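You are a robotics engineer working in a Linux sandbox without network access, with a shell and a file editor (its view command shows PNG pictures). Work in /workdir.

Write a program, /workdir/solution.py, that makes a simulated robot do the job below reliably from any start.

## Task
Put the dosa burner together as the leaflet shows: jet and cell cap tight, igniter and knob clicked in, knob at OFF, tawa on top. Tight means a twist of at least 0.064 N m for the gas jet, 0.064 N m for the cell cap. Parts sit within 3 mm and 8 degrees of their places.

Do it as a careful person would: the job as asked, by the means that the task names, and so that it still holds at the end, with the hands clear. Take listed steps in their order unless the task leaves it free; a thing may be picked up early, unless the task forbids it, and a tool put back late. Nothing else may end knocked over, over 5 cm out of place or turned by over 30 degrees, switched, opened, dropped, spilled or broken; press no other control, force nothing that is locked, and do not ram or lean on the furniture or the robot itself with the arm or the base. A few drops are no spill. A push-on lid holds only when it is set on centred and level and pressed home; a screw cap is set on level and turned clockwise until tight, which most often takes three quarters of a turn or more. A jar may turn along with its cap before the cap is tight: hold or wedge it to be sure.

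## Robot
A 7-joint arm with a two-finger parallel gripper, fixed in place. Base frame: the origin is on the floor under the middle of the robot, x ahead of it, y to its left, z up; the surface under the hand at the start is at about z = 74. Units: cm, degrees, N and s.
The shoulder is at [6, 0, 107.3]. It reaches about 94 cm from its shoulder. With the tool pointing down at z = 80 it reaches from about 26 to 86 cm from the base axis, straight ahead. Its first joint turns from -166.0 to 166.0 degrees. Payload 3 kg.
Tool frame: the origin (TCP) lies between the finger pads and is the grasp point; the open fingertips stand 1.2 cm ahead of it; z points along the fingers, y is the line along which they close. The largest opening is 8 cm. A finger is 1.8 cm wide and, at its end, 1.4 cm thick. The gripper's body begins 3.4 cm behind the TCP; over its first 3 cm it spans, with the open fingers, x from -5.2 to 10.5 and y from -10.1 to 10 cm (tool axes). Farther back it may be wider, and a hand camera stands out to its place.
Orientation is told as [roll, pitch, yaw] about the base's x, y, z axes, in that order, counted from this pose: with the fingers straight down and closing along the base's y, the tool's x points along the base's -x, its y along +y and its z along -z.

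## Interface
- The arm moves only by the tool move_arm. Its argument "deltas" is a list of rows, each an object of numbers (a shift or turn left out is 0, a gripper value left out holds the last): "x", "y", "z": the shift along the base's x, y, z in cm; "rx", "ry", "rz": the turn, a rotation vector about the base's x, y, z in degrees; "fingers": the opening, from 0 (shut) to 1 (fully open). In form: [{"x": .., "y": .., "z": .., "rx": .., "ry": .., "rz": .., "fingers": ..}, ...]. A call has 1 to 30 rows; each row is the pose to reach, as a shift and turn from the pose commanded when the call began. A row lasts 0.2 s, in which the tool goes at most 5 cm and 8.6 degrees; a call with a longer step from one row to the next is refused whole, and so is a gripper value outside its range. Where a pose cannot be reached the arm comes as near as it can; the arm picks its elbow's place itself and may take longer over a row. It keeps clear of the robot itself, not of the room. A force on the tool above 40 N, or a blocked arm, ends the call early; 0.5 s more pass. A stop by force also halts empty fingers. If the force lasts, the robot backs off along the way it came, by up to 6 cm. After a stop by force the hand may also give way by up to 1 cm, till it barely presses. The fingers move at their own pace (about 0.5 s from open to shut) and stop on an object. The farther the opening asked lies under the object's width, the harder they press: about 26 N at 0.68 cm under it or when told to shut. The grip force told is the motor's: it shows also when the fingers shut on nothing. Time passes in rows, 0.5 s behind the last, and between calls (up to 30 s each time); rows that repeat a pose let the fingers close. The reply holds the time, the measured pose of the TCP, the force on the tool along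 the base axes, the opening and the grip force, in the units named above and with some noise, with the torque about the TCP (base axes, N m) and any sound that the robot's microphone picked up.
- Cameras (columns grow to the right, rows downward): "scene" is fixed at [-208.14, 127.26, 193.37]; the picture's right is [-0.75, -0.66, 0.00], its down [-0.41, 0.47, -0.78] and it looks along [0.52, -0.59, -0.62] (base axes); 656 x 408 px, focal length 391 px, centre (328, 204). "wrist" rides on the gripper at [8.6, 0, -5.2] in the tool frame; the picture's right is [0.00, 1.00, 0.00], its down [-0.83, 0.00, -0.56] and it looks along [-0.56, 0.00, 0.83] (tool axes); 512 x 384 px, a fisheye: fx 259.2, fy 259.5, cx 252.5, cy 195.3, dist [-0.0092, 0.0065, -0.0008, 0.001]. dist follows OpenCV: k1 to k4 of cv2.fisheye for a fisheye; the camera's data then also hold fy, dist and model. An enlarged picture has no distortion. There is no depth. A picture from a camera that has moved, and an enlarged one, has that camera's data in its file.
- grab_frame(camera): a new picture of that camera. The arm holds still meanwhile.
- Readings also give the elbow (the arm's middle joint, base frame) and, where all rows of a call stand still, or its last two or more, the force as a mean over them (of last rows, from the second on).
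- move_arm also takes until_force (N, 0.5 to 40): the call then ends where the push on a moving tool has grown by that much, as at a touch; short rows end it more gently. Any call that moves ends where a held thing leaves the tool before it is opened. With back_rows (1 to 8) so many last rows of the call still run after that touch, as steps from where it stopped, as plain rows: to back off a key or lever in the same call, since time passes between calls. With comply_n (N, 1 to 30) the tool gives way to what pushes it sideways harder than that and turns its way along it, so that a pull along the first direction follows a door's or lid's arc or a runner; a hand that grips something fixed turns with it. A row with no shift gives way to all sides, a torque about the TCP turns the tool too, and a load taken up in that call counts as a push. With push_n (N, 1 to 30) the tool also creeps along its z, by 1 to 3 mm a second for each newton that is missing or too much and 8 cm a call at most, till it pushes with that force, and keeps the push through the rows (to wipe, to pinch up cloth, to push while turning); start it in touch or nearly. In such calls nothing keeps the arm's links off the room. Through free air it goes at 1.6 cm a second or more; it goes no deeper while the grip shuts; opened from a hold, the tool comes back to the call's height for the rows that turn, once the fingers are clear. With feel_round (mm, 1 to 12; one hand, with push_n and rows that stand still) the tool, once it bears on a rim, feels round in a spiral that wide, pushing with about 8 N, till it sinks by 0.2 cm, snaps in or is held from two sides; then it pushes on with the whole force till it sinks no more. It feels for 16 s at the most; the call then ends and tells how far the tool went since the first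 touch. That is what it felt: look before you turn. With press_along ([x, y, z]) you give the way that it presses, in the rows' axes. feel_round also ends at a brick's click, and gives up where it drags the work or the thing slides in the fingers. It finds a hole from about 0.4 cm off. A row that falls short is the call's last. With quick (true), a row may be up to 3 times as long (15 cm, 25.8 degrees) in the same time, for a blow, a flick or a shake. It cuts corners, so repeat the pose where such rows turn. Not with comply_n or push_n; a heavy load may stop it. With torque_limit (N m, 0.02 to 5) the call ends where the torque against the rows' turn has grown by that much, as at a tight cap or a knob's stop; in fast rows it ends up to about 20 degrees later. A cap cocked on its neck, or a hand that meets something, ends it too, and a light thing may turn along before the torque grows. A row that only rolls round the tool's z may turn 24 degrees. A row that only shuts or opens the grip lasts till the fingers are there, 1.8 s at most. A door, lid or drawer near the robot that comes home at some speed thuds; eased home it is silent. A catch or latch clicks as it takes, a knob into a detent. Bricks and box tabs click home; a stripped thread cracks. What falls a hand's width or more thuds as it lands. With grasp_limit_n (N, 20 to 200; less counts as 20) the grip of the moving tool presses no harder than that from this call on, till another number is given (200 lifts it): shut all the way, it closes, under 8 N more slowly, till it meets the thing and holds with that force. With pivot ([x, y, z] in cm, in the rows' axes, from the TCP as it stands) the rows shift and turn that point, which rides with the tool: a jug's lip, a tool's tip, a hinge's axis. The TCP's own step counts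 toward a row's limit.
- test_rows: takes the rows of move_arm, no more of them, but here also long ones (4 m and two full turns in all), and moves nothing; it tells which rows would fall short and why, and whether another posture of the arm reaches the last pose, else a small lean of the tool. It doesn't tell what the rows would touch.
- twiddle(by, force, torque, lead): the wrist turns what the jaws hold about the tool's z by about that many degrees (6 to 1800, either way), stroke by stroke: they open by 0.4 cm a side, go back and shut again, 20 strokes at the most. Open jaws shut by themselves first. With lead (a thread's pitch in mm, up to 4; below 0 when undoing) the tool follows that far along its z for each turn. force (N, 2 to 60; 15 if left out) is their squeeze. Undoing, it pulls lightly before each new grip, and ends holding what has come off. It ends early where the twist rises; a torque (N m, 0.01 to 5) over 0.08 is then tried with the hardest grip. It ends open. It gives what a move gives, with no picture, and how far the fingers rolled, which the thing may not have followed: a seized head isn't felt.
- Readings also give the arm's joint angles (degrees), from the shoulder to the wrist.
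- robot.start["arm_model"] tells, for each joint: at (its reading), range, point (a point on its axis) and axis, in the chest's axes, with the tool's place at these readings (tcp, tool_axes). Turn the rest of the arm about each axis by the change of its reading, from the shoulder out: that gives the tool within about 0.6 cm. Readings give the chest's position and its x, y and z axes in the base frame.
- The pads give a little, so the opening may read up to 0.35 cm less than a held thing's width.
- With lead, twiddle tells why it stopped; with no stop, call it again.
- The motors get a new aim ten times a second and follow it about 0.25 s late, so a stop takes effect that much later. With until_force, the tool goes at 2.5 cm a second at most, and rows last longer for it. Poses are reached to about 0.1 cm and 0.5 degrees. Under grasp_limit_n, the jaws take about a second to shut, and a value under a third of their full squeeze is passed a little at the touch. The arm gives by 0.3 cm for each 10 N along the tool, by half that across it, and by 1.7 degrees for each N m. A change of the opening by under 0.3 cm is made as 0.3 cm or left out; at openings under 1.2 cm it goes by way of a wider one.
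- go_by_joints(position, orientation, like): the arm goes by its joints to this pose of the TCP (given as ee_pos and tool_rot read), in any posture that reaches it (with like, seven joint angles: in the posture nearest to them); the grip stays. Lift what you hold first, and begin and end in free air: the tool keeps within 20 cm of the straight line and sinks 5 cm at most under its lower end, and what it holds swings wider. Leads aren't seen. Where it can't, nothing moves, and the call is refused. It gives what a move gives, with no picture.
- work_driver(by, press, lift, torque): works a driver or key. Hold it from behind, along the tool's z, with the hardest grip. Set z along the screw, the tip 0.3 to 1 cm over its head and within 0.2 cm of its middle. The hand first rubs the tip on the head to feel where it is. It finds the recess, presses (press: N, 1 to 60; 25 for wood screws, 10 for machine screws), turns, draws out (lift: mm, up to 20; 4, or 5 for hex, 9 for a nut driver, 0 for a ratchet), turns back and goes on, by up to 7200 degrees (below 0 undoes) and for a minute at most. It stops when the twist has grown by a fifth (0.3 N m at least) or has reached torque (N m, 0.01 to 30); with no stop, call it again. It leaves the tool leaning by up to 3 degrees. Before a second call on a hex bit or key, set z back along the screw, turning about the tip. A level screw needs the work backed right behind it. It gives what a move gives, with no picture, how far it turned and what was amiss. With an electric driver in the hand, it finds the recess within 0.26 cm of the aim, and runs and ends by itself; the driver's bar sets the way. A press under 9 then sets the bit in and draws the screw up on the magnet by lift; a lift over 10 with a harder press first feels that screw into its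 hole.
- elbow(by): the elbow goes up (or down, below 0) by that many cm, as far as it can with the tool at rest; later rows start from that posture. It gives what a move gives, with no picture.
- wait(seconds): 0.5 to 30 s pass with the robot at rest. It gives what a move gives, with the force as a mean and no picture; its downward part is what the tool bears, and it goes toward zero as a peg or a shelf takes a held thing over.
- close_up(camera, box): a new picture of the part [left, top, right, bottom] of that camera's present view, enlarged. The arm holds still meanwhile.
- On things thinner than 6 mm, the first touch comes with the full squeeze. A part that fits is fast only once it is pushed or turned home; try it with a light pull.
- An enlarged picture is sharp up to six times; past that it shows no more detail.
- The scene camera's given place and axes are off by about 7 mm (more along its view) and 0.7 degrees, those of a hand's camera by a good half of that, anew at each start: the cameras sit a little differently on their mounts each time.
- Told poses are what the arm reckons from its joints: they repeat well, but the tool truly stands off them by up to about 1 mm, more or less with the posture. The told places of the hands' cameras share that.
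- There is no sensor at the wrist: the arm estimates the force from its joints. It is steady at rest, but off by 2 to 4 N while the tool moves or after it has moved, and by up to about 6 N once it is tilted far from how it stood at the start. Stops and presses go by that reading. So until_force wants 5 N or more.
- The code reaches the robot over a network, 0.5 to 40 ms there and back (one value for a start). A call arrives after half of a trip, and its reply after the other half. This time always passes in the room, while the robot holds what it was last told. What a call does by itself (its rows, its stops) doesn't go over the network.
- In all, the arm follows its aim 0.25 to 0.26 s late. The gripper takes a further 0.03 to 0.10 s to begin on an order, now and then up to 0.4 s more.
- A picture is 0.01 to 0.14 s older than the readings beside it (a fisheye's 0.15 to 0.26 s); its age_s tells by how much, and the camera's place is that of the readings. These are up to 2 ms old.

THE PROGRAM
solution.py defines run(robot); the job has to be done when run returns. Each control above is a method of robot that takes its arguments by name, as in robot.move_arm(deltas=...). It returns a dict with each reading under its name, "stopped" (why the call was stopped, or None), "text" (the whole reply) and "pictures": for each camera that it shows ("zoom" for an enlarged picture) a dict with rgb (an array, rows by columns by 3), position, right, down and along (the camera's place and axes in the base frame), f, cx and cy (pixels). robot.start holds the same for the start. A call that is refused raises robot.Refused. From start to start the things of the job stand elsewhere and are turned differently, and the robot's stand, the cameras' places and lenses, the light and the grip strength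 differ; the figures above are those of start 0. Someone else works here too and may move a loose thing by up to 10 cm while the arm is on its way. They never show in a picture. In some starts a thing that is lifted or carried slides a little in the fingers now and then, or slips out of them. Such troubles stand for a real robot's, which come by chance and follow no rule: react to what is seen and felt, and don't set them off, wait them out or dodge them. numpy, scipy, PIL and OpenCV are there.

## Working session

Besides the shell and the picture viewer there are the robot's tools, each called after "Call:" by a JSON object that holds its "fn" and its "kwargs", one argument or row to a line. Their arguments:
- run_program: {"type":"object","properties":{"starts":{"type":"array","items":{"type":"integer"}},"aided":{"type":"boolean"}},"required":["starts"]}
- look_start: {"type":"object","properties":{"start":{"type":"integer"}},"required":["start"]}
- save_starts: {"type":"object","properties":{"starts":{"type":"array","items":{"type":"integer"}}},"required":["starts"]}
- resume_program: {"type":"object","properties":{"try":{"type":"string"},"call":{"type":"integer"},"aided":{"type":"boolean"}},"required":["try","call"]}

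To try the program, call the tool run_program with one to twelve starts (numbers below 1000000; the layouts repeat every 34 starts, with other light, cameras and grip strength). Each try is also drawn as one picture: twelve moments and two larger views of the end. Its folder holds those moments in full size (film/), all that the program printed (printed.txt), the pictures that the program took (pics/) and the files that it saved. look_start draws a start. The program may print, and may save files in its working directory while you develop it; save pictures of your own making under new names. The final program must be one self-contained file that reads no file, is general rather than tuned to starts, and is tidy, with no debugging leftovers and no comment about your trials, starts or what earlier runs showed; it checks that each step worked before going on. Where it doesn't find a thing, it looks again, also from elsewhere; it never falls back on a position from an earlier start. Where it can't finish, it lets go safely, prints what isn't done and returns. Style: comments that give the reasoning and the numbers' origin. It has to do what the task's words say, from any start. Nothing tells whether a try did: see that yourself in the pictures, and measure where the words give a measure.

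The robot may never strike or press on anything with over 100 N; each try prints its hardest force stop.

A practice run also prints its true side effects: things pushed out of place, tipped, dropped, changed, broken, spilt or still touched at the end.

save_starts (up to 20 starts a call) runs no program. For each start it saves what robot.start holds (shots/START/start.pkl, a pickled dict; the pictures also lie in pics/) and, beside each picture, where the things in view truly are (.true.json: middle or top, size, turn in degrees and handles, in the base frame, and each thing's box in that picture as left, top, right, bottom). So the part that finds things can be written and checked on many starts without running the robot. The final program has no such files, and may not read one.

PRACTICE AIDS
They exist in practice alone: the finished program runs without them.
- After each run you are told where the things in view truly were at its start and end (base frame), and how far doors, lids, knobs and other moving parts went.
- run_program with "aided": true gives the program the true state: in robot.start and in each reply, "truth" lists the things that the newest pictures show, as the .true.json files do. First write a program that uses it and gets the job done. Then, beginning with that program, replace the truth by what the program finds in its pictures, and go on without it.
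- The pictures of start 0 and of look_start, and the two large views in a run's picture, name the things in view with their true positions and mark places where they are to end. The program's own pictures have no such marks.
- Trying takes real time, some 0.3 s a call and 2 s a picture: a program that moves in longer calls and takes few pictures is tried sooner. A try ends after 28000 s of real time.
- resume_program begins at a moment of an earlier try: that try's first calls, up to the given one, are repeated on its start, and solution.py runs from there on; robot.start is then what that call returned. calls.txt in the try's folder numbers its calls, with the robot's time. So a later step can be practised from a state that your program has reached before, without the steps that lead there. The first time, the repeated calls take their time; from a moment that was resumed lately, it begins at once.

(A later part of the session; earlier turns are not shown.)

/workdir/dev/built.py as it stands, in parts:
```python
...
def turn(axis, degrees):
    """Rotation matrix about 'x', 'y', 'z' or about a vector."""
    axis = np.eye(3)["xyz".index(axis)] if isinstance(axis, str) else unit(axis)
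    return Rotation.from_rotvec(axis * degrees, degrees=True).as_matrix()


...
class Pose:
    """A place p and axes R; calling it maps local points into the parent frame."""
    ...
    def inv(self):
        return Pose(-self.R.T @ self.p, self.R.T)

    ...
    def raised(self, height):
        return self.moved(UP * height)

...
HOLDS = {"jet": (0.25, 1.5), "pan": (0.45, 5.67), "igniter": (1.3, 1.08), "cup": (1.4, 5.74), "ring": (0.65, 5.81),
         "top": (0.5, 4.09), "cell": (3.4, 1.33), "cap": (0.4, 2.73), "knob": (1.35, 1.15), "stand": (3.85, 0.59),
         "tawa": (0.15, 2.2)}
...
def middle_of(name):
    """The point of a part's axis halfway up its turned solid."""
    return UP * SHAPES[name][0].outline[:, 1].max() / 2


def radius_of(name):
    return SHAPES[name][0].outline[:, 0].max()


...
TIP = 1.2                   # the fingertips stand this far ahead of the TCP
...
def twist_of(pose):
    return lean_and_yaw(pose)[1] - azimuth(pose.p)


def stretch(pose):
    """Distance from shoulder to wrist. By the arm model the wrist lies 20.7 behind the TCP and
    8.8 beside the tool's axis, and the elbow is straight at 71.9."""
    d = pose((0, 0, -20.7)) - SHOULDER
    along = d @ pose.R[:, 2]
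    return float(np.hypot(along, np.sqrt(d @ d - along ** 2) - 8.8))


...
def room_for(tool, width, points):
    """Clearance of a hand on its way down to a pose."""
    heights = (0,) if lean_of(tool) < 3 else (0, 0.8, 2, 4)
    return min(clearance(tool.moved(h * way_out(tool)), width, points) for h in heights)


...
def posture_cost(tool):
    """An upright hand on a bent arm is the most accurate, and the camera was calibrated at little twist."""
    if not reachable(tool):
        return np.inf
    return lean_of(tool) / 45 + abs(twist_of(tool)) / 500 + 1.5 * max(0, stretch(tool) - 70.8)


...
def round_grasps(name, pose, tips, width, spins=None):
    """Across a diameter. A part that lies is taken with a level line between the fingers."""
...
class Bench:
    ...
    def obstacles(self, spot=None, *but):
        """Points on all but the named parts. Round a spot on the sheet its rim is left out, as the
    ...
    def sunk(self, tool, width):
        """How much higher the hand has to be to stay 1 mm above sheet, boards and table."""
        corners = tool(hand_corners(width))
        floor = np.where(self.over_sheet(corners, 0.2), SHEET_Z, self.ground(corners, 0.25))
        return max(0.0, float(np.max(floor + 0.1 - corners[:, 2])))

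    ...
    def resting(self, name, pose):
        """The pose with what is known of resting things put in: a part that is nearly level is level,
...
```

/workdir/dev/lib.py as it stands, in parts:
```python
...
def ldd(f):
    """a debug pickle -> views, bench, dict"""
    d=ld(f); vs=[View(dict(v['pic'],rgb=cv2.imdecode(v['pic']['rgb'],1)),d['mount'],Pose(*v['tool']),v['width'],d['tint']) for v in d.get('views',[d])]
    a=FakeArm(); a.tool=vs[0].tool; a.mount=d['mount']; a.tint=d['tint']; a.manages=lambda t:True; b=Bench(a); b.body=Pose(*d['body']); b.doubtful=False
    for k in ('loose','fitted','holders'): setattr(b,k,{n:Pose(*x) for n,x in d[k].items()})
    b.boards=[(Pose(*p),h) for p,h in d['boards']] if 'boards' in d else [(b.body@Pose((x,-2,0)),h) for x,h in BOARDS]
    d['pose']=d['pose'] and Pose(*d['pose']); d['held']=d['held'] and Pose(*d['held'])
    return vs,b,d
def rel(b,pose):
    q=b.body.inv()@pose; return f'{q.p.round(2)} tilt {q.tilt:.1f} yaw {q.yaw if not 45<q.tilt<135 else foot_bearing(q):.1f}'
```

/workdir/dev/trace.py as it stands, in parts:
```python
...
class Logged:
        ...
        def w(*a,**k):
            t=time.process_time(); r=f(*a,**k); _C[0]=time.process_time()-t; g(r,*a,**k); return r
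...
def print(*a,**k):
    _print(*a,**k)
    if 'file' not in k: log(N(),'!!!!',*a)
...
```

View /workdir/dev/m.png

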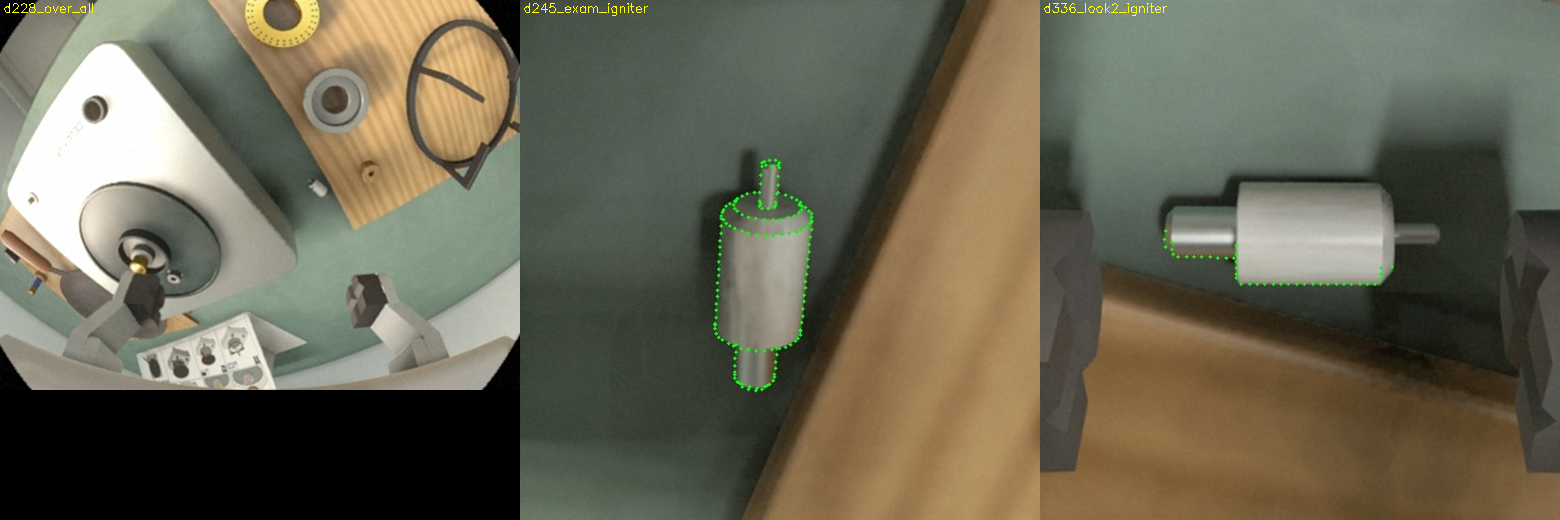

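```bash
cd /workdir/dev && cat > t79.py <<'EOF'
from lib import *
import built
for f in ('d245','d325'):
    vs,b,d=ldd(f'../runs/054_start146/{f}_exam_igniter.pkl'); name='igniter'; P=b.resting(name,d['pose']); b.loose[name]=P
    pts=b.obstacles(P.p,name); print(rel(b,P),[(b.body.inv()(p.p).round(1),round(p.yaw-b.body.yaw,1)) for p,h in b.boards])
    for across in [w for w in round_grasps(name,P,*HOLDS[name]) if w.kind[1]==90]:
        square = Pose(R=turn("z", 90) @ across.held.R) @ Pose(-middle_of(name))
        for lean in (-45,-40,-35,-30,-25,-20,20,25,30,35,40,45):
            s, c = np.sin(np.radians(lean)), np.cos(np.radians(lean))
            past = (radius_of(name) - 0.1 - 0.9 * abs(s) + 0.85 * s * s) / c
            held = Pose((0.85 * s, 0, TIP - past), turn("y", lean)) @ square
            t=P@held.inv(); sk=b.sunk(t,4.1); r=room_for(t.raised(sk),4.1,pts)
            if r>-1:
                k=np.argmin([room_for(t.raised(sk),4.1,p[None]) for p in pts[::3]]); q=pts[::3][k]
                print(across.kind[2],lean,f'post {posture_cost(t):.1f} tw {twist_of(t):.0f} st {stretch(t):.0f} sunk {sk:.2f} room {r:.2f}',b.body.inv()(q).round(1),t.inv()(q).round(1))
EOF
python3 t79.py; sed -n 326,335p ../runs/054_start146/log.txt | grep -v test_rows | cut -c1-300;  sed -n 344,347p ../runs/054_start146/log.txt | cut -c1-300
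```

```text
[-14.81  10.76  -6.67] tilt 90.0 yaw 100.6 [(array([28.3,  0.8, -6.2]), -6.5), (array([-31. ,   0. ,  -6.2]), -5.0)]
0 -45 post 1.2 tw -88 st 69 sunk 6.32 room 0.24 [-8.  10.9  0. ] [-0.6  0.6 -8.7]
0 -40 post 1.1 tw -88 st 69 sunk 5.71 room 0.24 [-8.  10.9  0. ] [-1.4  0.6 -8.6]
0 -35 post 1.0 tw -88 st 68 sunk 5.31 room 0.20 [-12.    5.5   0. ] [ 1.9 -4.  -5.6]
0 -30 post 0.8 tw -88 st 68 sunk 5.20 room 0.26 [-12.    5.5   0. ] [ 1.4 -4.  -5.8]
0 -25 post 0.7 tw -88 st 67 sunk 3.97 room -0.14 [-12.    5.5   0. ] [ 0.8 -4.  -5.9]
0 -20 post 0.6 tw -88 st 67 sunk 3.44 room -0.11 [-12.    5.5   0. ] [ 0.3 -4.  -6. ]
0 20 post 0.6 tw -88 st 67 sunk 1.96 room 0.09 [-12.   -0.9   0. ] [ -2.6 -10.3  -5.2]
0 25 post 0.7 tw -88 st 67 sunk 1.02 room 0.32 [-12.   -0.9   0. ] [ -3.  -10.3  -4.9]
0 30 post 0.8 tw -88 st 67 sunk 1.02 room 0.19 [-26.6   9.5  -5.7] [10.1  2.6 -5.9]
0 35 post 1.0 tw -88 st 67 sunk 1.62 room 0.08 [-26.6   9.5  -5.7] [ 9.6  2.6 -6.7]
0 40 post 1.1 tw -88 st 68 sunk 2.60 room 0.08 [-26.6   9.5  -5.7] [ 8.9  2.6 -7.5]
0 45 post 1.2 tw -88 st 68 sunk 3.57 room -0.26 [-30.4   4.2  -0.4] [  7.8  -1.9 -15.3]
180 -45 post 1.2 tw 92 st 68 sunk 0.81 room -0.01 [-18.7   0.3  -3.7] [-2.6  7.9 -5.3]
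180 -40 post 1.1 tw 92 st 68 sunk 0.79 room 0.43 [-18.3  -0.5  -3.7] [-2.8  8.7 -5. ]
180 -35 post 1.0 tw 92 st 67 sunk 1.02 room 1.05 [-12.    5.5   0. ] [ 4.8  4.  -3.6]
180 -30 post 0.9 tw 92 st 67 sunk 1.02 room 0.69 [-12.   -0.9   0. ] [ 3.5 10.3 -4.6]
180 -25 post 0.7 tw 92 st 67 sunk 1.02 room 0.32 [-12.   -0.9   0. ] [ 3.  10.3 -4.9]
180 -20 post 0.6 tw 92 st 67 sunk 1.96 room 0.09 [-12.   -0.9   0. ] [ 2.6 10.3 -5.2]
180 20 post 0.6 tw 92 st 67 sunk 4.92 room 0.15 [-3.3 10.9  0. ] [ 8.7  0.2 -9.3]
180 25 post 0.7 tw 92 st 67 sunk 5.89 room 0.19 [-3.3 10.9  0. ] [  7.8   0.2 -10. ]
180 30 post 0.9 tw 92 st 68 sunk 6.88 room 0.19 [-3.3 10.9  0. ] [  6.9   0.2 -10.6]
180 35 post 1.0 tw 92 st 68 sunk 7.87 room 0.14 [-3.3 10.9  0. ] [  6.    0.2 -11.1]
180 40 post 1.1 tw 92 st 69 sunk 8.85 room 0.15 [-3.3 10.9  0. ] [  5.    0.2 -11.6]
180 45 post 1.2 tw 92 st 69 sunk 9.82 room 0.16 [-3.3 10.9  0. ] [  3.9   0.2 -12. ]
[-14.84  10.79  -6.67] tilt 90.0 yaw 100.6 [(array([28.3,  0.8, -6.2]), -6.5), (array([-31. ,   0. ,  -6.2]), -5.0)]
0 -45 post 1.2 tw -88 st 69 sunk 6.32 room 0.24 [-7.5 10.9  0. ] [-1.   0.5 -9. ]
0 -40 post 1.1 tw -88 st 69 sunk 5.71 room 0.24 [-7.5 10.9  0. ] [-1.8  0.5 -8.9]
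0 -35 post 1.0 tw -88 st 68 sunk 5.31 room 0.22 [-12.    4.5   0. ] [ 2.  -5.  -5.5]
0 -30 post 0.8 tw -88 st 68 sunk 4.53 room -0.05 [-12.   6.   0.] [ 1.3 -3.5 -5.8]
0 -25 post 0.7 tw -88 st 67 sunk 3.97 room -0.12 [-12.   6.   0.] [ 0.7 -3.5 -6. ]
0 -20 post 0.6 tw -88 st 67 sunk 3.44 room -0.09 [-12.   6.   0.] [ 0.2 -3.5 -6. ]
0 20 post 0.6 tw -88 st 67 sunk 1.96 room 0.12 [-12.   -0.3   0. ] [-2.7 -9.8 -5.1]
0 25 post 0.7 tw -88 st 67 sunk 1.02 room 0.35 [-12.   -0.3   0. ] [-3.1 -9.8 -4.8]
0 30 post 0.8 tw -88 st 67 sunk 1.02 room 0.15 [-26.6   9.5  -5.7] [10.1  2.6 -5.9]
0 35 post 1.0 tw -88 st 68 sunk 1.62 room 0.06 [-26.6   9.5  -5.7] [ 9.6  2.6 -6.7]
0 40 post 1.1 tw -88 st 68 sunk 2.60 room 0.10 [-26.6   9.5  -5.7] [ 8.9  2.6 -7.5]
0 45 post 1.2 tw -88 st 68 sunk 3.57 room -0.24 [-30.4   4.2  -0.4] [  7.8  -1.9 -15.3]
180 -45 post 1.2 tw 92 st 68 sunk 0.81 room 0.00 [-18.7   0.3  -3.7] [-2.5  7.9 -5.3]
180 -40 post 1.1 tw 92 st 68 sunk 0.79 room 0.43 [-18.3  -0.5  -3.7] [-2.8  8.8 -5. ]
180 -35 post 1.0 tw 92 st 68 sunk 1.02 room 1.07 [-12.   6.   0.] [ 4.9  3.5 -3.5]
180 -30 post 0.9 tw 92 st 67 sunk 1.02 room 0.71 [-12.   -0.3   0. ] [ 3.6  9.8 -4.5]
180 -25 post 0.7 tw 92 st 67 sunk 1.02 room 0.35 [-12.   -0.3   0. ] [ 3.1  9.8 -4.8]
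180 -20 post 0.6 tw 92 st 67 sunk 1.96 room 0.12 [-12.   -0.3   0. ] [ 2.7  9.8 -5.1]
180 20 post 0.6 tw 92 st 67 sunk 4.92 room 0.15 [-2.7 10.9  0. ] [ 9.2  0.4 -9.5]
180 25 post 0.7 tw 92 st 67 sunk 5.89 room 0.18 [-2.7 10.9  0. ] [  8.3   0.4 -10.2]
180 30 post 0.9 tw 92 st 68 sunk 6.88 room 0.18 [-2.7 10.9  0. ] [  7.4   0.4 -10.8]
180 35 post 1.0 tw 92 st 68 sunk 7.87 room 0.12 [-2.7 10.9  0. ] [  6.4   0.4 -11.4]
180 40 post 1.1 tw 92 st 69 sunk 8.85 room 0.17 [-2.7 10.9  0. ] [  5.4   0.4 -11.9]
180 45 post 1.2 tw 92 st 69 sunk 9.82 room 0.14 [-4.4 10.9  0. ] [  3.2   0.1 -11.2]
332 move_arm 2 {'z': 1.16}  => time: 563.0 | ee_pos: [47.79, 62.47, 85.73] | tool_rot: [0.4, 0.1, 54.2] | contact_force: [0.4, 0.8, 0.7] | width: 8.0 [42.7, 53.1, 19.6, 71.7, -18.0, 58.3, 10.3]
333 move_arm 20 {'x': 2.16, 'y': -2.62, 'rx': -32.27, 'ry': -6.31, 'rz': 88.82, 'fingers': 0.51}  => time: 567.5 | ee_pos: [50.0, 59.89, 85.73] | tool_rot: [-0.5, 29.3, 144.9] | contact_force: [1.5, -0.4, 0.4] | width: 4.09 [48.1, 53.5, 17.7, 71.6, -48.1, 67.5, -62.1]
334 move_arm 9 {'x': 0.02, 'y': -0.02, 'z': -7.5, 'rx': -0.39, 'rz': 0.56, 'fingers': 0.51}  => time: 569.9 | ee_pos: [50.01, 59.85, 78.24] | tool_rot: [-0.1, 29.8, 145.8] | contact_force: [0.6, -1.8, 2.1] | width: 4.09 [49.5, 61.3, 15.6, 68.4, -50.2, 63.4, -60.1]
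335 wait   {'seconds': 0.5} => time: 570.9 | ee_pos: [50.01, 59.84, 78.24] | tool_rot: [-0.1, 29.7, 145.8] | contact_force: [0.6, -1.8, 2.1] | mean force: [0.58, -1.78, 2.09] | width: 4.09 [49.5, 61.3, 15.6, 68.4, -50.1, 63.4, -60.1]
344 wait   {'seconds': 0.5} => time: 580.1 | ee_pos: [50.0, 59.85, 77.78] | tool_rot: [-0.1, 30.2, 145.3] | contact_force: [1.0, -0.7, 0.1] | mean force: [1.0, -0.7, 0.16] | width: 3.28 [50.1, 62.1, 15.0, 67.6, -50.1, 63.7, -59.6]
345 move_arm 20 {'x': -4.28, 'y': -25.64, 'z': 6.86, 'rx': 15.16, 'ry': 25.91, 'rz': 7.73}  => time: 584.7 | ee_pos: [45.68, 34.23, 84.66] | tool_rot: [0.1, 0.3, 153.6] | contact_force: [0.8, 0.5, 0.9] | width: 3.28 [5.5, 22.0, 33.6, 131.8, -23.7, 31.8, -96.1]
346 wait   {'seconds': 0.5} => time: 585.7 | ee_pos: [45.68, 34.23, 84.61] | tool_rot: [0.1, 0.3, 153.6] | contact_force: [0.8, -0.2, 0.5] | mean force: [0.74, -0.17, 0.43] | width: 3.28 [5.5, 22.0, 33.5, 131.8, -23.8, 31.7, -96.0]
347 move_arm 9 {'z': -2.5} {'until_force': 6.0} => time: 588.1 | ee_pos: [45.71, 34.18, 82.66] | tool_rot: [0.1, 0.3, 153.6] | contact_force: [0.2, -0.9, 2.5] | width: 3.28 | stopped in row 9: the force on the tool changed by as much as was asked; the commanded pose now lies on the row's line, as fa
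```

```bash
cd /workdir && ls dev/src && wc -l dev/src/*.py && grep -n "def credible" -A25 dev/src/60_job.py && grep -n "def vacant" -A25 dev/src/60_job.py
```

```text
10_head.py
20_shapes.py
25_parts.py
30_vision.py
35_search.py
50_arm.py
55_room.py
60_job.py
70_work.py
    79 dev/src/10_head.py
   125 dev/src/20_shapes.py
   163 dev/src/25_parts.py
   196 dev/src/30_vision.py
   290 dev/src/35_search.py
   226 dev/src/50_arm.py
   207 dev/src/55_room.py
   404 dev/src/60_job.py
   544 dev/src/70_work.py
  2234 total
366:    def credible(self, name, fit):
367-        """A search offers chance many places and poses, most of all for a leaning igniter, which any highlight
368-        resembles, and for the jet among the other brass. The tawa and a cell in its tube show few edges, but
369-        nothing is like them."""
370-        common = name == "jet" or name == "igniter" and abs(wrap(fit.pose.tilt, 90)) > 3
371-        least = {"tawa": 0, "cell": PROMISING}.get(name, BEYOND_CHANCE + 0.85 * common)
372-        return fit.weight > least and self.vacant(name, fit.pose(middle_of(name)), piled=True)
373-
374-    def shows_through(self, view, name, pose):
375-        """Whether the burner's edges that the part would hide are plainly there. Then it is the burner
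376-        itself that looks like the part, as the pan's collar looks like the cup."""
377-        (whole, n), (rest, m) = (support(view, self.landmarks(), self.body, front)
378-                                 for front in ((), [(SHAPES[name], pose)]))
379-        return n - m > 12 and (whole * n - rest * m) / (n - m) > 0.45
380-
381-    def review(self, view, but):
382-        """Checks the other parts that a wide picture shows, and follows those that have been moved."""
383-        for name in sorted(set(self.loose) - {but}, key=radius_of, reverse=True):
384-            pose = self.loose[name]
385-            others, middle = self.things(name, pose.p), pose(middle_of(name))[None]
386-            if np.linalg.norm((middle - view.camera.p)[0, :2]) > 22 or not view.shows(middle, 12)[0] \
387-                    or covered(view.camera.p, middle, others)[0]:
388-                continue
389-            old = judged([view], name, refined([view], name, pose, (0.3, 0.3, 0.1, 0, 0, 3), 0.4, others), others).merit
390-            for score, new in self.spots(view, name)[:1] if old < FOUND else []:
391-                if score > 0.15 and np.linalg.norm(new.p - pose.p) < 14 \
209:    def vacant(self, name, points, piled=False):
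210-        """Which points the part can be at: on the table round the body, short of the leaflet, and not in
211-        the place of another part. The stand is an open frame, and what has fallen may lie on a flat part."""
212-        ok = within(points, self.body, (-54, -28), (54, LEAFLET_Y - 3.5))
213-        for other, pose in self.loose.items():
214-            if other != name and "stand" not in (name, other) and not (piled and (name in WIDE or other in WIDE)):
215-                ok &= np.linalg.norm((points - pose(middle_of(other)))[..., :2], axis=-1) > radius_of(other) + 0.3
216-        return ok
217-
218-    def spots(self, view, name, fallen=False):
219-        """(score, pose) of what looks like the part in a wide picture, best first."""
220-        grounds = (WOOD, GLOSSY_WOOD, CLOTH) + ((IRON, ENAMEL) if fallen else ())
221-        found = []
222-        for contrast, spot in patches(view, name, BOARD_Z, grounds,
223-                                      lambda grid: self.vacant(name, grid, fallen) & ~self.over_sheet(grid, -1.5), 4):
224-            sight = spot - view.camera.p        # along which it lies lower, if it is beside the boards
225-            found.append((contrast, spot + sight * (self.ground(spot) - BOARD_Z) / sight[2]))
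226-        if fallen:
227-            found += patches(view, name, SHEET_Z, (STEEL, ENAMEL), lambda grid: self.over_sheet(grid), 2)
228-        for up in (-3, 3, 6) if fallen and name in WIDE else ():        # leaning on the body, or on top of the burner
229-            found += patches(view, name, SHEET_Z + up, (WOOD, CLOTH, STEEL), lambda grid: self.over_sheet(grid, 8), 1)
230-        ways = flat_ways(name) if fallen else plain_ways(name)
231-        fits = [(contrast, identify([view], name, spot, 1.2, ways, self.things(name, spot)))
232-                for contrast, spot in found]
233-        if fallen and name not in WIDE:
234-            fits += [(0.3, fit) for fit in self.on_burner(view, name)]
```

```bash
cd /workdir && grep -n "def end_grasps" -A45 dev/src/70_work.py; cat dev/t79.py; cat dev/t56.py
```

```text
from lib import *
import built
for f in ('d245','d325'):
    vs,b,d=ldd(f'../runs/054_start146/{f}_exam_igniter.pkl'); name='igniter'; P=b.resting(name,d['pose']); b.loose[name]=P
    pts=b.obstacles(P.p,name); print(rel(b,P),[(b.body.inv()(p.p).round(1),round(p.yaw-b.body.yaw,1)) for p,h in b.boards])
    for across in [w for w in round_grasps(name,P,*HOLDS[name]) if w.kind[1]==90]:
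        square = Pose(R=turn("z", 90) @ across.held.R) @ Pose(-middle_of(name))
        for lean in (-45,-40,-35,-30,-25,-20,20,25,30,35,40,45):
            s, c = np.sin(np.radians(lean)), np.cos(np.radians(lean))
            past = (radius_of(name) - 0.1 - 0.9 * abs(s) + 0.85 * s * s) / c
            held = Pose((0.85 * s, 0, TIP - past), turn("y", lean)) @ square
            t=P@held.inv(); sk=b.sunk(t,4.1); r=room_for(t.raised(sk),4.1,pts)
            if r>-1:
                k=np.argmin([room_for(t.raised(sk),4.1,p[None]) for p in pts[::3]]); q=pts[::3][k]
                print(across.kind[2],lean,f'post {posture_cost(t):.1f} tw {twist_of(t):.0f} st {stretch(t):.0f} sunk {sk:.2f} room {r:.2f}',b.body.inv()(q).round(1),t.inv()(q).round(1))
from lib import *
import sys,time
def go(f,refit=False):
    vs,b,d=ldd(f); name=d['name']; P=d['pose']
    if refit: P=b.fit_near(name,vs,P,False).pose
    P=b.loose[name]=b.resting(name,P)
    if P.tilt<10: return
    pl=Planner(b); C=[]; bg=pl.best_grasp
    def w(*a,**k):
        r=bg(*a,**k); C.append(round(r[0],1)); return r
    pl.best_grasp=w; t=time.time()
    try: g,ts,bl=pl.plan(name,P,True)
    except Trouble as e: print(f,e); return
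    s=''
    if g: tl=g.tool(P); s=f'{g.kind[:3]} w {g.width:.1f} twist {twist_of(tl):.0f} lean {lean_of(tl):.0f} room {room_for(tl,g.opening,b.obstacles(P.p,name)):.2f} sunk {b.sunk(tl,g.opening):.2f}'
    print(f[8:-4],[float(c) for c in C],s,ts,bl,f'{time.time()-t:.0f}s',flush=True)
if sys.argv[1]=='a':
    for f in ['043_start120/d1178_exam_knob.pkl','043_start122/d2068_exam_knob.pkl','043_start126/d247_exam_igniter.pkl']: go('../runs/'+f,True)
else:
    for r in sorted(glob.glob('../runs/'+sys.argv[1])):
        fs=sorted(glob.glob(r+'/d???_exam_igniter.pkl'))
        if fs: go(fs[0])
```

```bash
cd /workdir && cat dev/src/55_room.py
```

```text
# ---------------------------------------------------------------- keeping the hand clear

SHEET_CORE = np.array([(-SHEET_X, SHEET_FRONT), (SHEET_X, SHEET_BACK)]) + [[CORNER], [-CORNER]]


def off_sheet(points):
    """From the sheet without its rounded margin to each point; both in the body's frame."""
    return points[..., :2] - np.clip(points[..., :2], *SHEET_CORE)


def sheet_rim():
    outside = dots(21, 0, 240) + (0, SHEET_CORE[:, 1].mean(), 0)
    square = np.clip(outside, (-SHEET_X, SHEET_FRONT, 0), (SHEET_X, SHEET_BACK, 0))
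    off = off_sheet(square)
    return square + np.c_[CORNER * unit(off) - off, np.zeros(len(off))]


SHEET_RIM = sheet_rim()
# The leaflet, and the table's two ends, where a wall may stand; the boards end 20 cm short of them.
BOUNDS = np.array([(x, LEAFLET_Y, z) for x in range(-10, 50, 2) for z in range(-6, 12, 2)] +
                  [(x, y, z) for x in (-64, 64) for y in range(-40, 25, 2) for z in range(-6, 40, 4)])


def hand_outline(width):
    """The hand as seen from ahead: rectangles (x from, to, y from, to) and how far each reaches
    along z. A finger thickens from 1.4 at its tip to 2.7; then come the palm in two steps, the block
    behind it and the camera. The spans are the robot's description, the depths are measured by touch."""
    w = width / 2
    fingers = [(-0.9, 0.9, *sorted((s * w, s * (w + thick))), front)
               for thick, front in ((1.5, TIP), (1.75, 0.9), (2.0, 0.3), (2.3, -0.4), (2.7, -1.2)) for s in (-1, 1)]
    return np.array(fingers + [(-2.0, 2.0, -10.2, 10.2, -3.4), (-3.2, 3.2, -10.2, 10.2, -4.8),
                               (-5.2, 0, -2.3, 2.3, -4.45), (0, 10.5, -2.5, 2.5, -4.8)])


def hand_corners(width):
    return np.array([(x, y, front) for *sides, front in hand_outline(width) for x in sides[:2] for y in sides[2:]])


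def clearance(tool, width, points):
    """Least distance of the points from the hand, and from its way in along the tool's z; 3 at most."""
    q = tool.inv()(points)
    q = q[(q[:, 2] < TIP + 3) & (np.abs(q[:, 0] - 2.6) < 11) & (np.abs(q[:, 1]) < 13.5)]
    if not len(q):
        return 3.0
    box = hand_outline(width)[:, None]
    gaps = np.stack([np.maximum(box[..., 0] - q[:, 0], q[:, 0] - box[..., 1]),
                     np.maximum(box[..., 2] - q[:, 1], q[:, 1] - box[..., 3]), q[:, 2] - box[..., 4]])
    return float(min(3.0, np.min(np.linalg.norm(np.maximum(gaps, 0), axis=0) + np.minimum(gaps.max(0), 0))))


def way_out(tool):
    """The steepest way up along the pads' faces, on which they slide past what is between them."""
    return unit(UP - tool.R[2, 1] * tool.R[:, 1])


def room_for(tool, width, points):
    """Clearance of a hand on its way down to a pose."""
    heights = (0,) if lean_of(tool) < 3 else (0, 0.8, 2, 4)
    return min(clearance(tool.moved(h * way_out(tool)), width, points) for h in heights)


# Ways of doing a thing are compared by costs; 1 is about as bad as a finger that comes within 3.5 mm of something.
def posture_cost(tool):
    """An upright hand on a bent arm is the most accurate, and the camera was calibrated at little twist."""
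    if not reachable(tool):
        return np.inf
    return lean_of(tool) / 45 + abs(twist_of(tool)) / 500 + 1.5 * max(0, stretch(tool) - 70.8)


def room_cost(room):
    """Things are known to 0.2 cm, so less room than that may be a touch, and -0.2 surely is."""
    return max(0, 1 - room) + 12 * max(0, 0.35 - room) + 0.05 * (3 - room) if room > -0.2 else np.inf


def near(points, spot, distance):
    return points[np.linalg.norm(points[:, :2] - spot[:2], axis=1) < distance]


def within(points, pose, low, high, margin=0.0):
    """Which points lie over or under the rectangle from low to high in the pose's frame."""
    q = pose.inv()(points)[..., :2]
    return np.all((q > np.subtract(low, margin)) & (q < np.add(high, margin)), axis=-1)


# ---------------------------------------------------------------- ways to take hold

MOST_LEAN = 47      # beyond this the palm meets the surface on which the fingertips stand
UPRIGHT = 35        # a part that is tilted less can be taken as if it stood


class Grasp(NamedTuple):
    held: Pose          # the part in the tool frame, once the fingers are shut
    width: float        # the opening then
    kind: tuple         # grasps of one kind can go to the same goals
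    seats: bool         # whether the part can go straight into its seat
    cost: float = 0.0
    askew: Pose = Pose()    # how the tool stands off that until the fingers have shut and set the part square
    spare: float = 1.4      # how much wider the fingers are on the way in

    def tool(self, pose):
        return pose @ self.held.inv() @ self.askew

    @property
    def opening(self):
        return min(FULL_WIDTH, self.width + self.spare)


def pinch(name, slant, tips):
    """The tool in a round part's frame, its z turned by slant from the part's -z towards its x. From
    the head or the foot the pads' corners stop short of the far end, and from the side short of the
    far flank, so that they miss the surface on which the part stands or lies."""
    s, c = np.sin(np.radians(slant)), np.cos(np.radians(slant))
    past = 0.9 * s      # how far the pads' front edge passes the axis; they are 1.8 wide
    if 45 <= slant <= 135:
        past = min(past, radius_of(name) - 0.1 - 0.9 * abs(c))
    if slant <= 45:
        z = (SIDE_TIPS.get(name, tips) if slant == 45 else tips) + 0.9 * s
    elif slant < 135:
        z = waist_of(name) - past * c / s
    else:
        z = 2 * middle_of(name)[2] - 0.12 - 0.9 * s
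    return tool_pose((past, 0, z), 0, slant) @ Pose((0, 0, -TIP))


def round_grasps(name, pose, tips, width, spins=None):
    """Across a diameter. A part that lies is taken with a level line between the fingers."""
    standing = abs(wrap(pose.tilt, 180)) < UPRIGHT
    if spins is None:
        spins = bearing(pose.R.T @ -UP) + np.arange(0, 360, 7.5 if standing else 360)
    for slant in range(0, 181, 15):
        # A screw is turned about the tool's own axis; the others go in slantwise too. A stubby part
        # that has fallen over is stood up first, as it sits too askew in the pads.
        seats = slant <= (0 if name in PITCH_MM else 45) and (pose.tilt < UPRIGHT or name in LONG + WIDE)
        for flip in (0, 180) if slant % 180 or not standing else (0,):
            tool = pinch(name, slant, tips) @ level((0, 0, 0), flip)
            for spin in spins:
                kind = (width, slant, flip, spin if name in PERIOD and seats else 0)
                yield Grasp((level((0, 0, 0), spin) @ tool).inv(), width, kind, seats)


def end_grasps(name, across):
    """By the two ends of a part that lies, given the upright grasp across it. So the hand can lean across it."""
    length = 2 * middle_of(name)[2]
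    square = Pose(R=turn("z", 90) @ across.held.R) @ Pose(-middle_of(name))
    for lean in (0, -5, 5, -9, 9, -15, 15, -30, 30):
        # As in pinch(), the pads' lowest corner stays 0.1 above the surface. The axis is near that corner.
        s, c = np.sin(np.radians(lean)), np.cos(np.radians(lean))
        past = (radius_of(name) - 0.1 - 0.9 * abs(s) + 0.85 * s * s) / c
        held = Pose((0.85 * s, 0, TIP - past), turn("y", lean)) @ square
        yield Grasp(held, length - 0.1, (length, lean, across.kind[2]), False, 1.3)


def eased(name, pose, grasp, skews, leans, cost_of_roll):
    """For a slim part that lies close to something or far away: the grasp off the pads' middle, turned
    about the vertical, leaning a little more or less, or with the hand rolled so that one finger
    is the lower. Each degree of lean or roll gains 0.3 of reach."""
    up = grasp.tool(pose).R.T @ UP
    along, centre = unit(np.cross((0, 1, 0), up)), grasp.held(UP * waist_of(name))
    for skew, lean, roll in product(skews, leans, (0, -3, 3, -5, 5, -8, 8)):
        askew = Pose(centre, turn(up, skew) @ turn(along, roll)) @ Pose(-centre)
        held = Pose(centre, turn("y", lean)) @ Pose(-centre) @ grasp.held
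        for shift in (0, -0.4, 0.4):
            cost = grasp.cost + abs(shift) + abs(skew) / 25 + abs(lean) / 10 + cost_of_roll * abs(roll)
            yield grasp._replace(held=held.moved(shift * along), askew=askew, spare=grasp.spare + abs(skew) / 30,
                                 cost=cost)


def grasps(name, pose):
    """All ways to take a part as it stands, with the fingers wide and narrow on their way in."""
    tips, width = HOLDS[name]
    if name == "tawa":
        # The round handle would let 8 N of pan swing down. Held by the flat strap, with the hand
        # leaning 8 degrees, the handle bears on the camera's housing and the pan hangs level.
        ways = [Grasp((level((12.8, 0, 0), 180) @ pinch(name, 8, tips)).inv(), width, (width, 8), True)]
    elif name == "stand":
        # One of its four arms near the inner end, so that the stand hangs nearly level.
        ways = [way._replace(held=way.held @ Pose((-4.7, 0, 0)) @ level((0, 0, 0), arm)) for arm in (45, 135, 225, 315)
                for way in round_grasps(name, pose, tips, width, (0, 180)) if way.kind[1] <= 15]
    elif name == "knob":
        ways = [way._replace(kind=way.kind[:3], seats=False, cost=0.5) for way in round_grasps(name, pose, *KNOB_BASE)]
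        ways += [way for way in round_grasps(name, pose, tips, width, (90, 270)) if way.seats]      # by its bar
    else:
        ways = list(round_grasps(name, pose, tips, width))
    ways = [way for way in ways if lean_of(way.tool(pose)) < MOST_LEAN]
    if radius_of(name) < 1.5 and abs(pose.tilt - 90) < 20:
        ends = [end for way in ways if way.kind[1] == 90 for end in end_grasps(name, way)]
        # Rolling the hand costs only with the end grasps, where the higher pad may miss its end.
        ways = [way for way in ways if abs(way.kind[1] - 90) > 30] + \
               [other for way in ways if abs(way.kind[1] - 90) <= 30
                for other in eased(name, pose, way, (0, -12, 12, -24, 24), (0, -5, 5), 0)] + \
               [other for way in ends for other in eased(name, pose, way, (0,), (0,), 0.6)]
    return ways + [way._replace(spare=way.spare - 0.6, cost=way.cost + 0.45) for way in ways]


def rough_grasps(name, pose):
    """For a part at which no proper grasp gets: across its outline from any side, as deep as there is room."""
    points = skin(name, pose)
    middle, half = (points.max(0) + points.min(0)) / 2, np.ptp(points[:, 2]) / 2
    for yaw, pitch, depth in product(range(0, 360, 15), (0, -15, 15, -30, 30), (0.8, 0.5, 0.2)):
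        tool = tool_pose(middle, yaw, pitch) @ Pose((0, 0, depth * half - TIP))
        x, y, z = tool.inv()(points).T
        between = y[(np.abs(x) < 1) & (z < TIP)]
        held = (tool.inv() @ pose).moved((0, -(between.min() + between.max()) / 2, 0))
        width = float(np.ptp(between))
        yield Grasp(held, width, (pitch,), False, 3 * (1 - depth) + width / 3)
```

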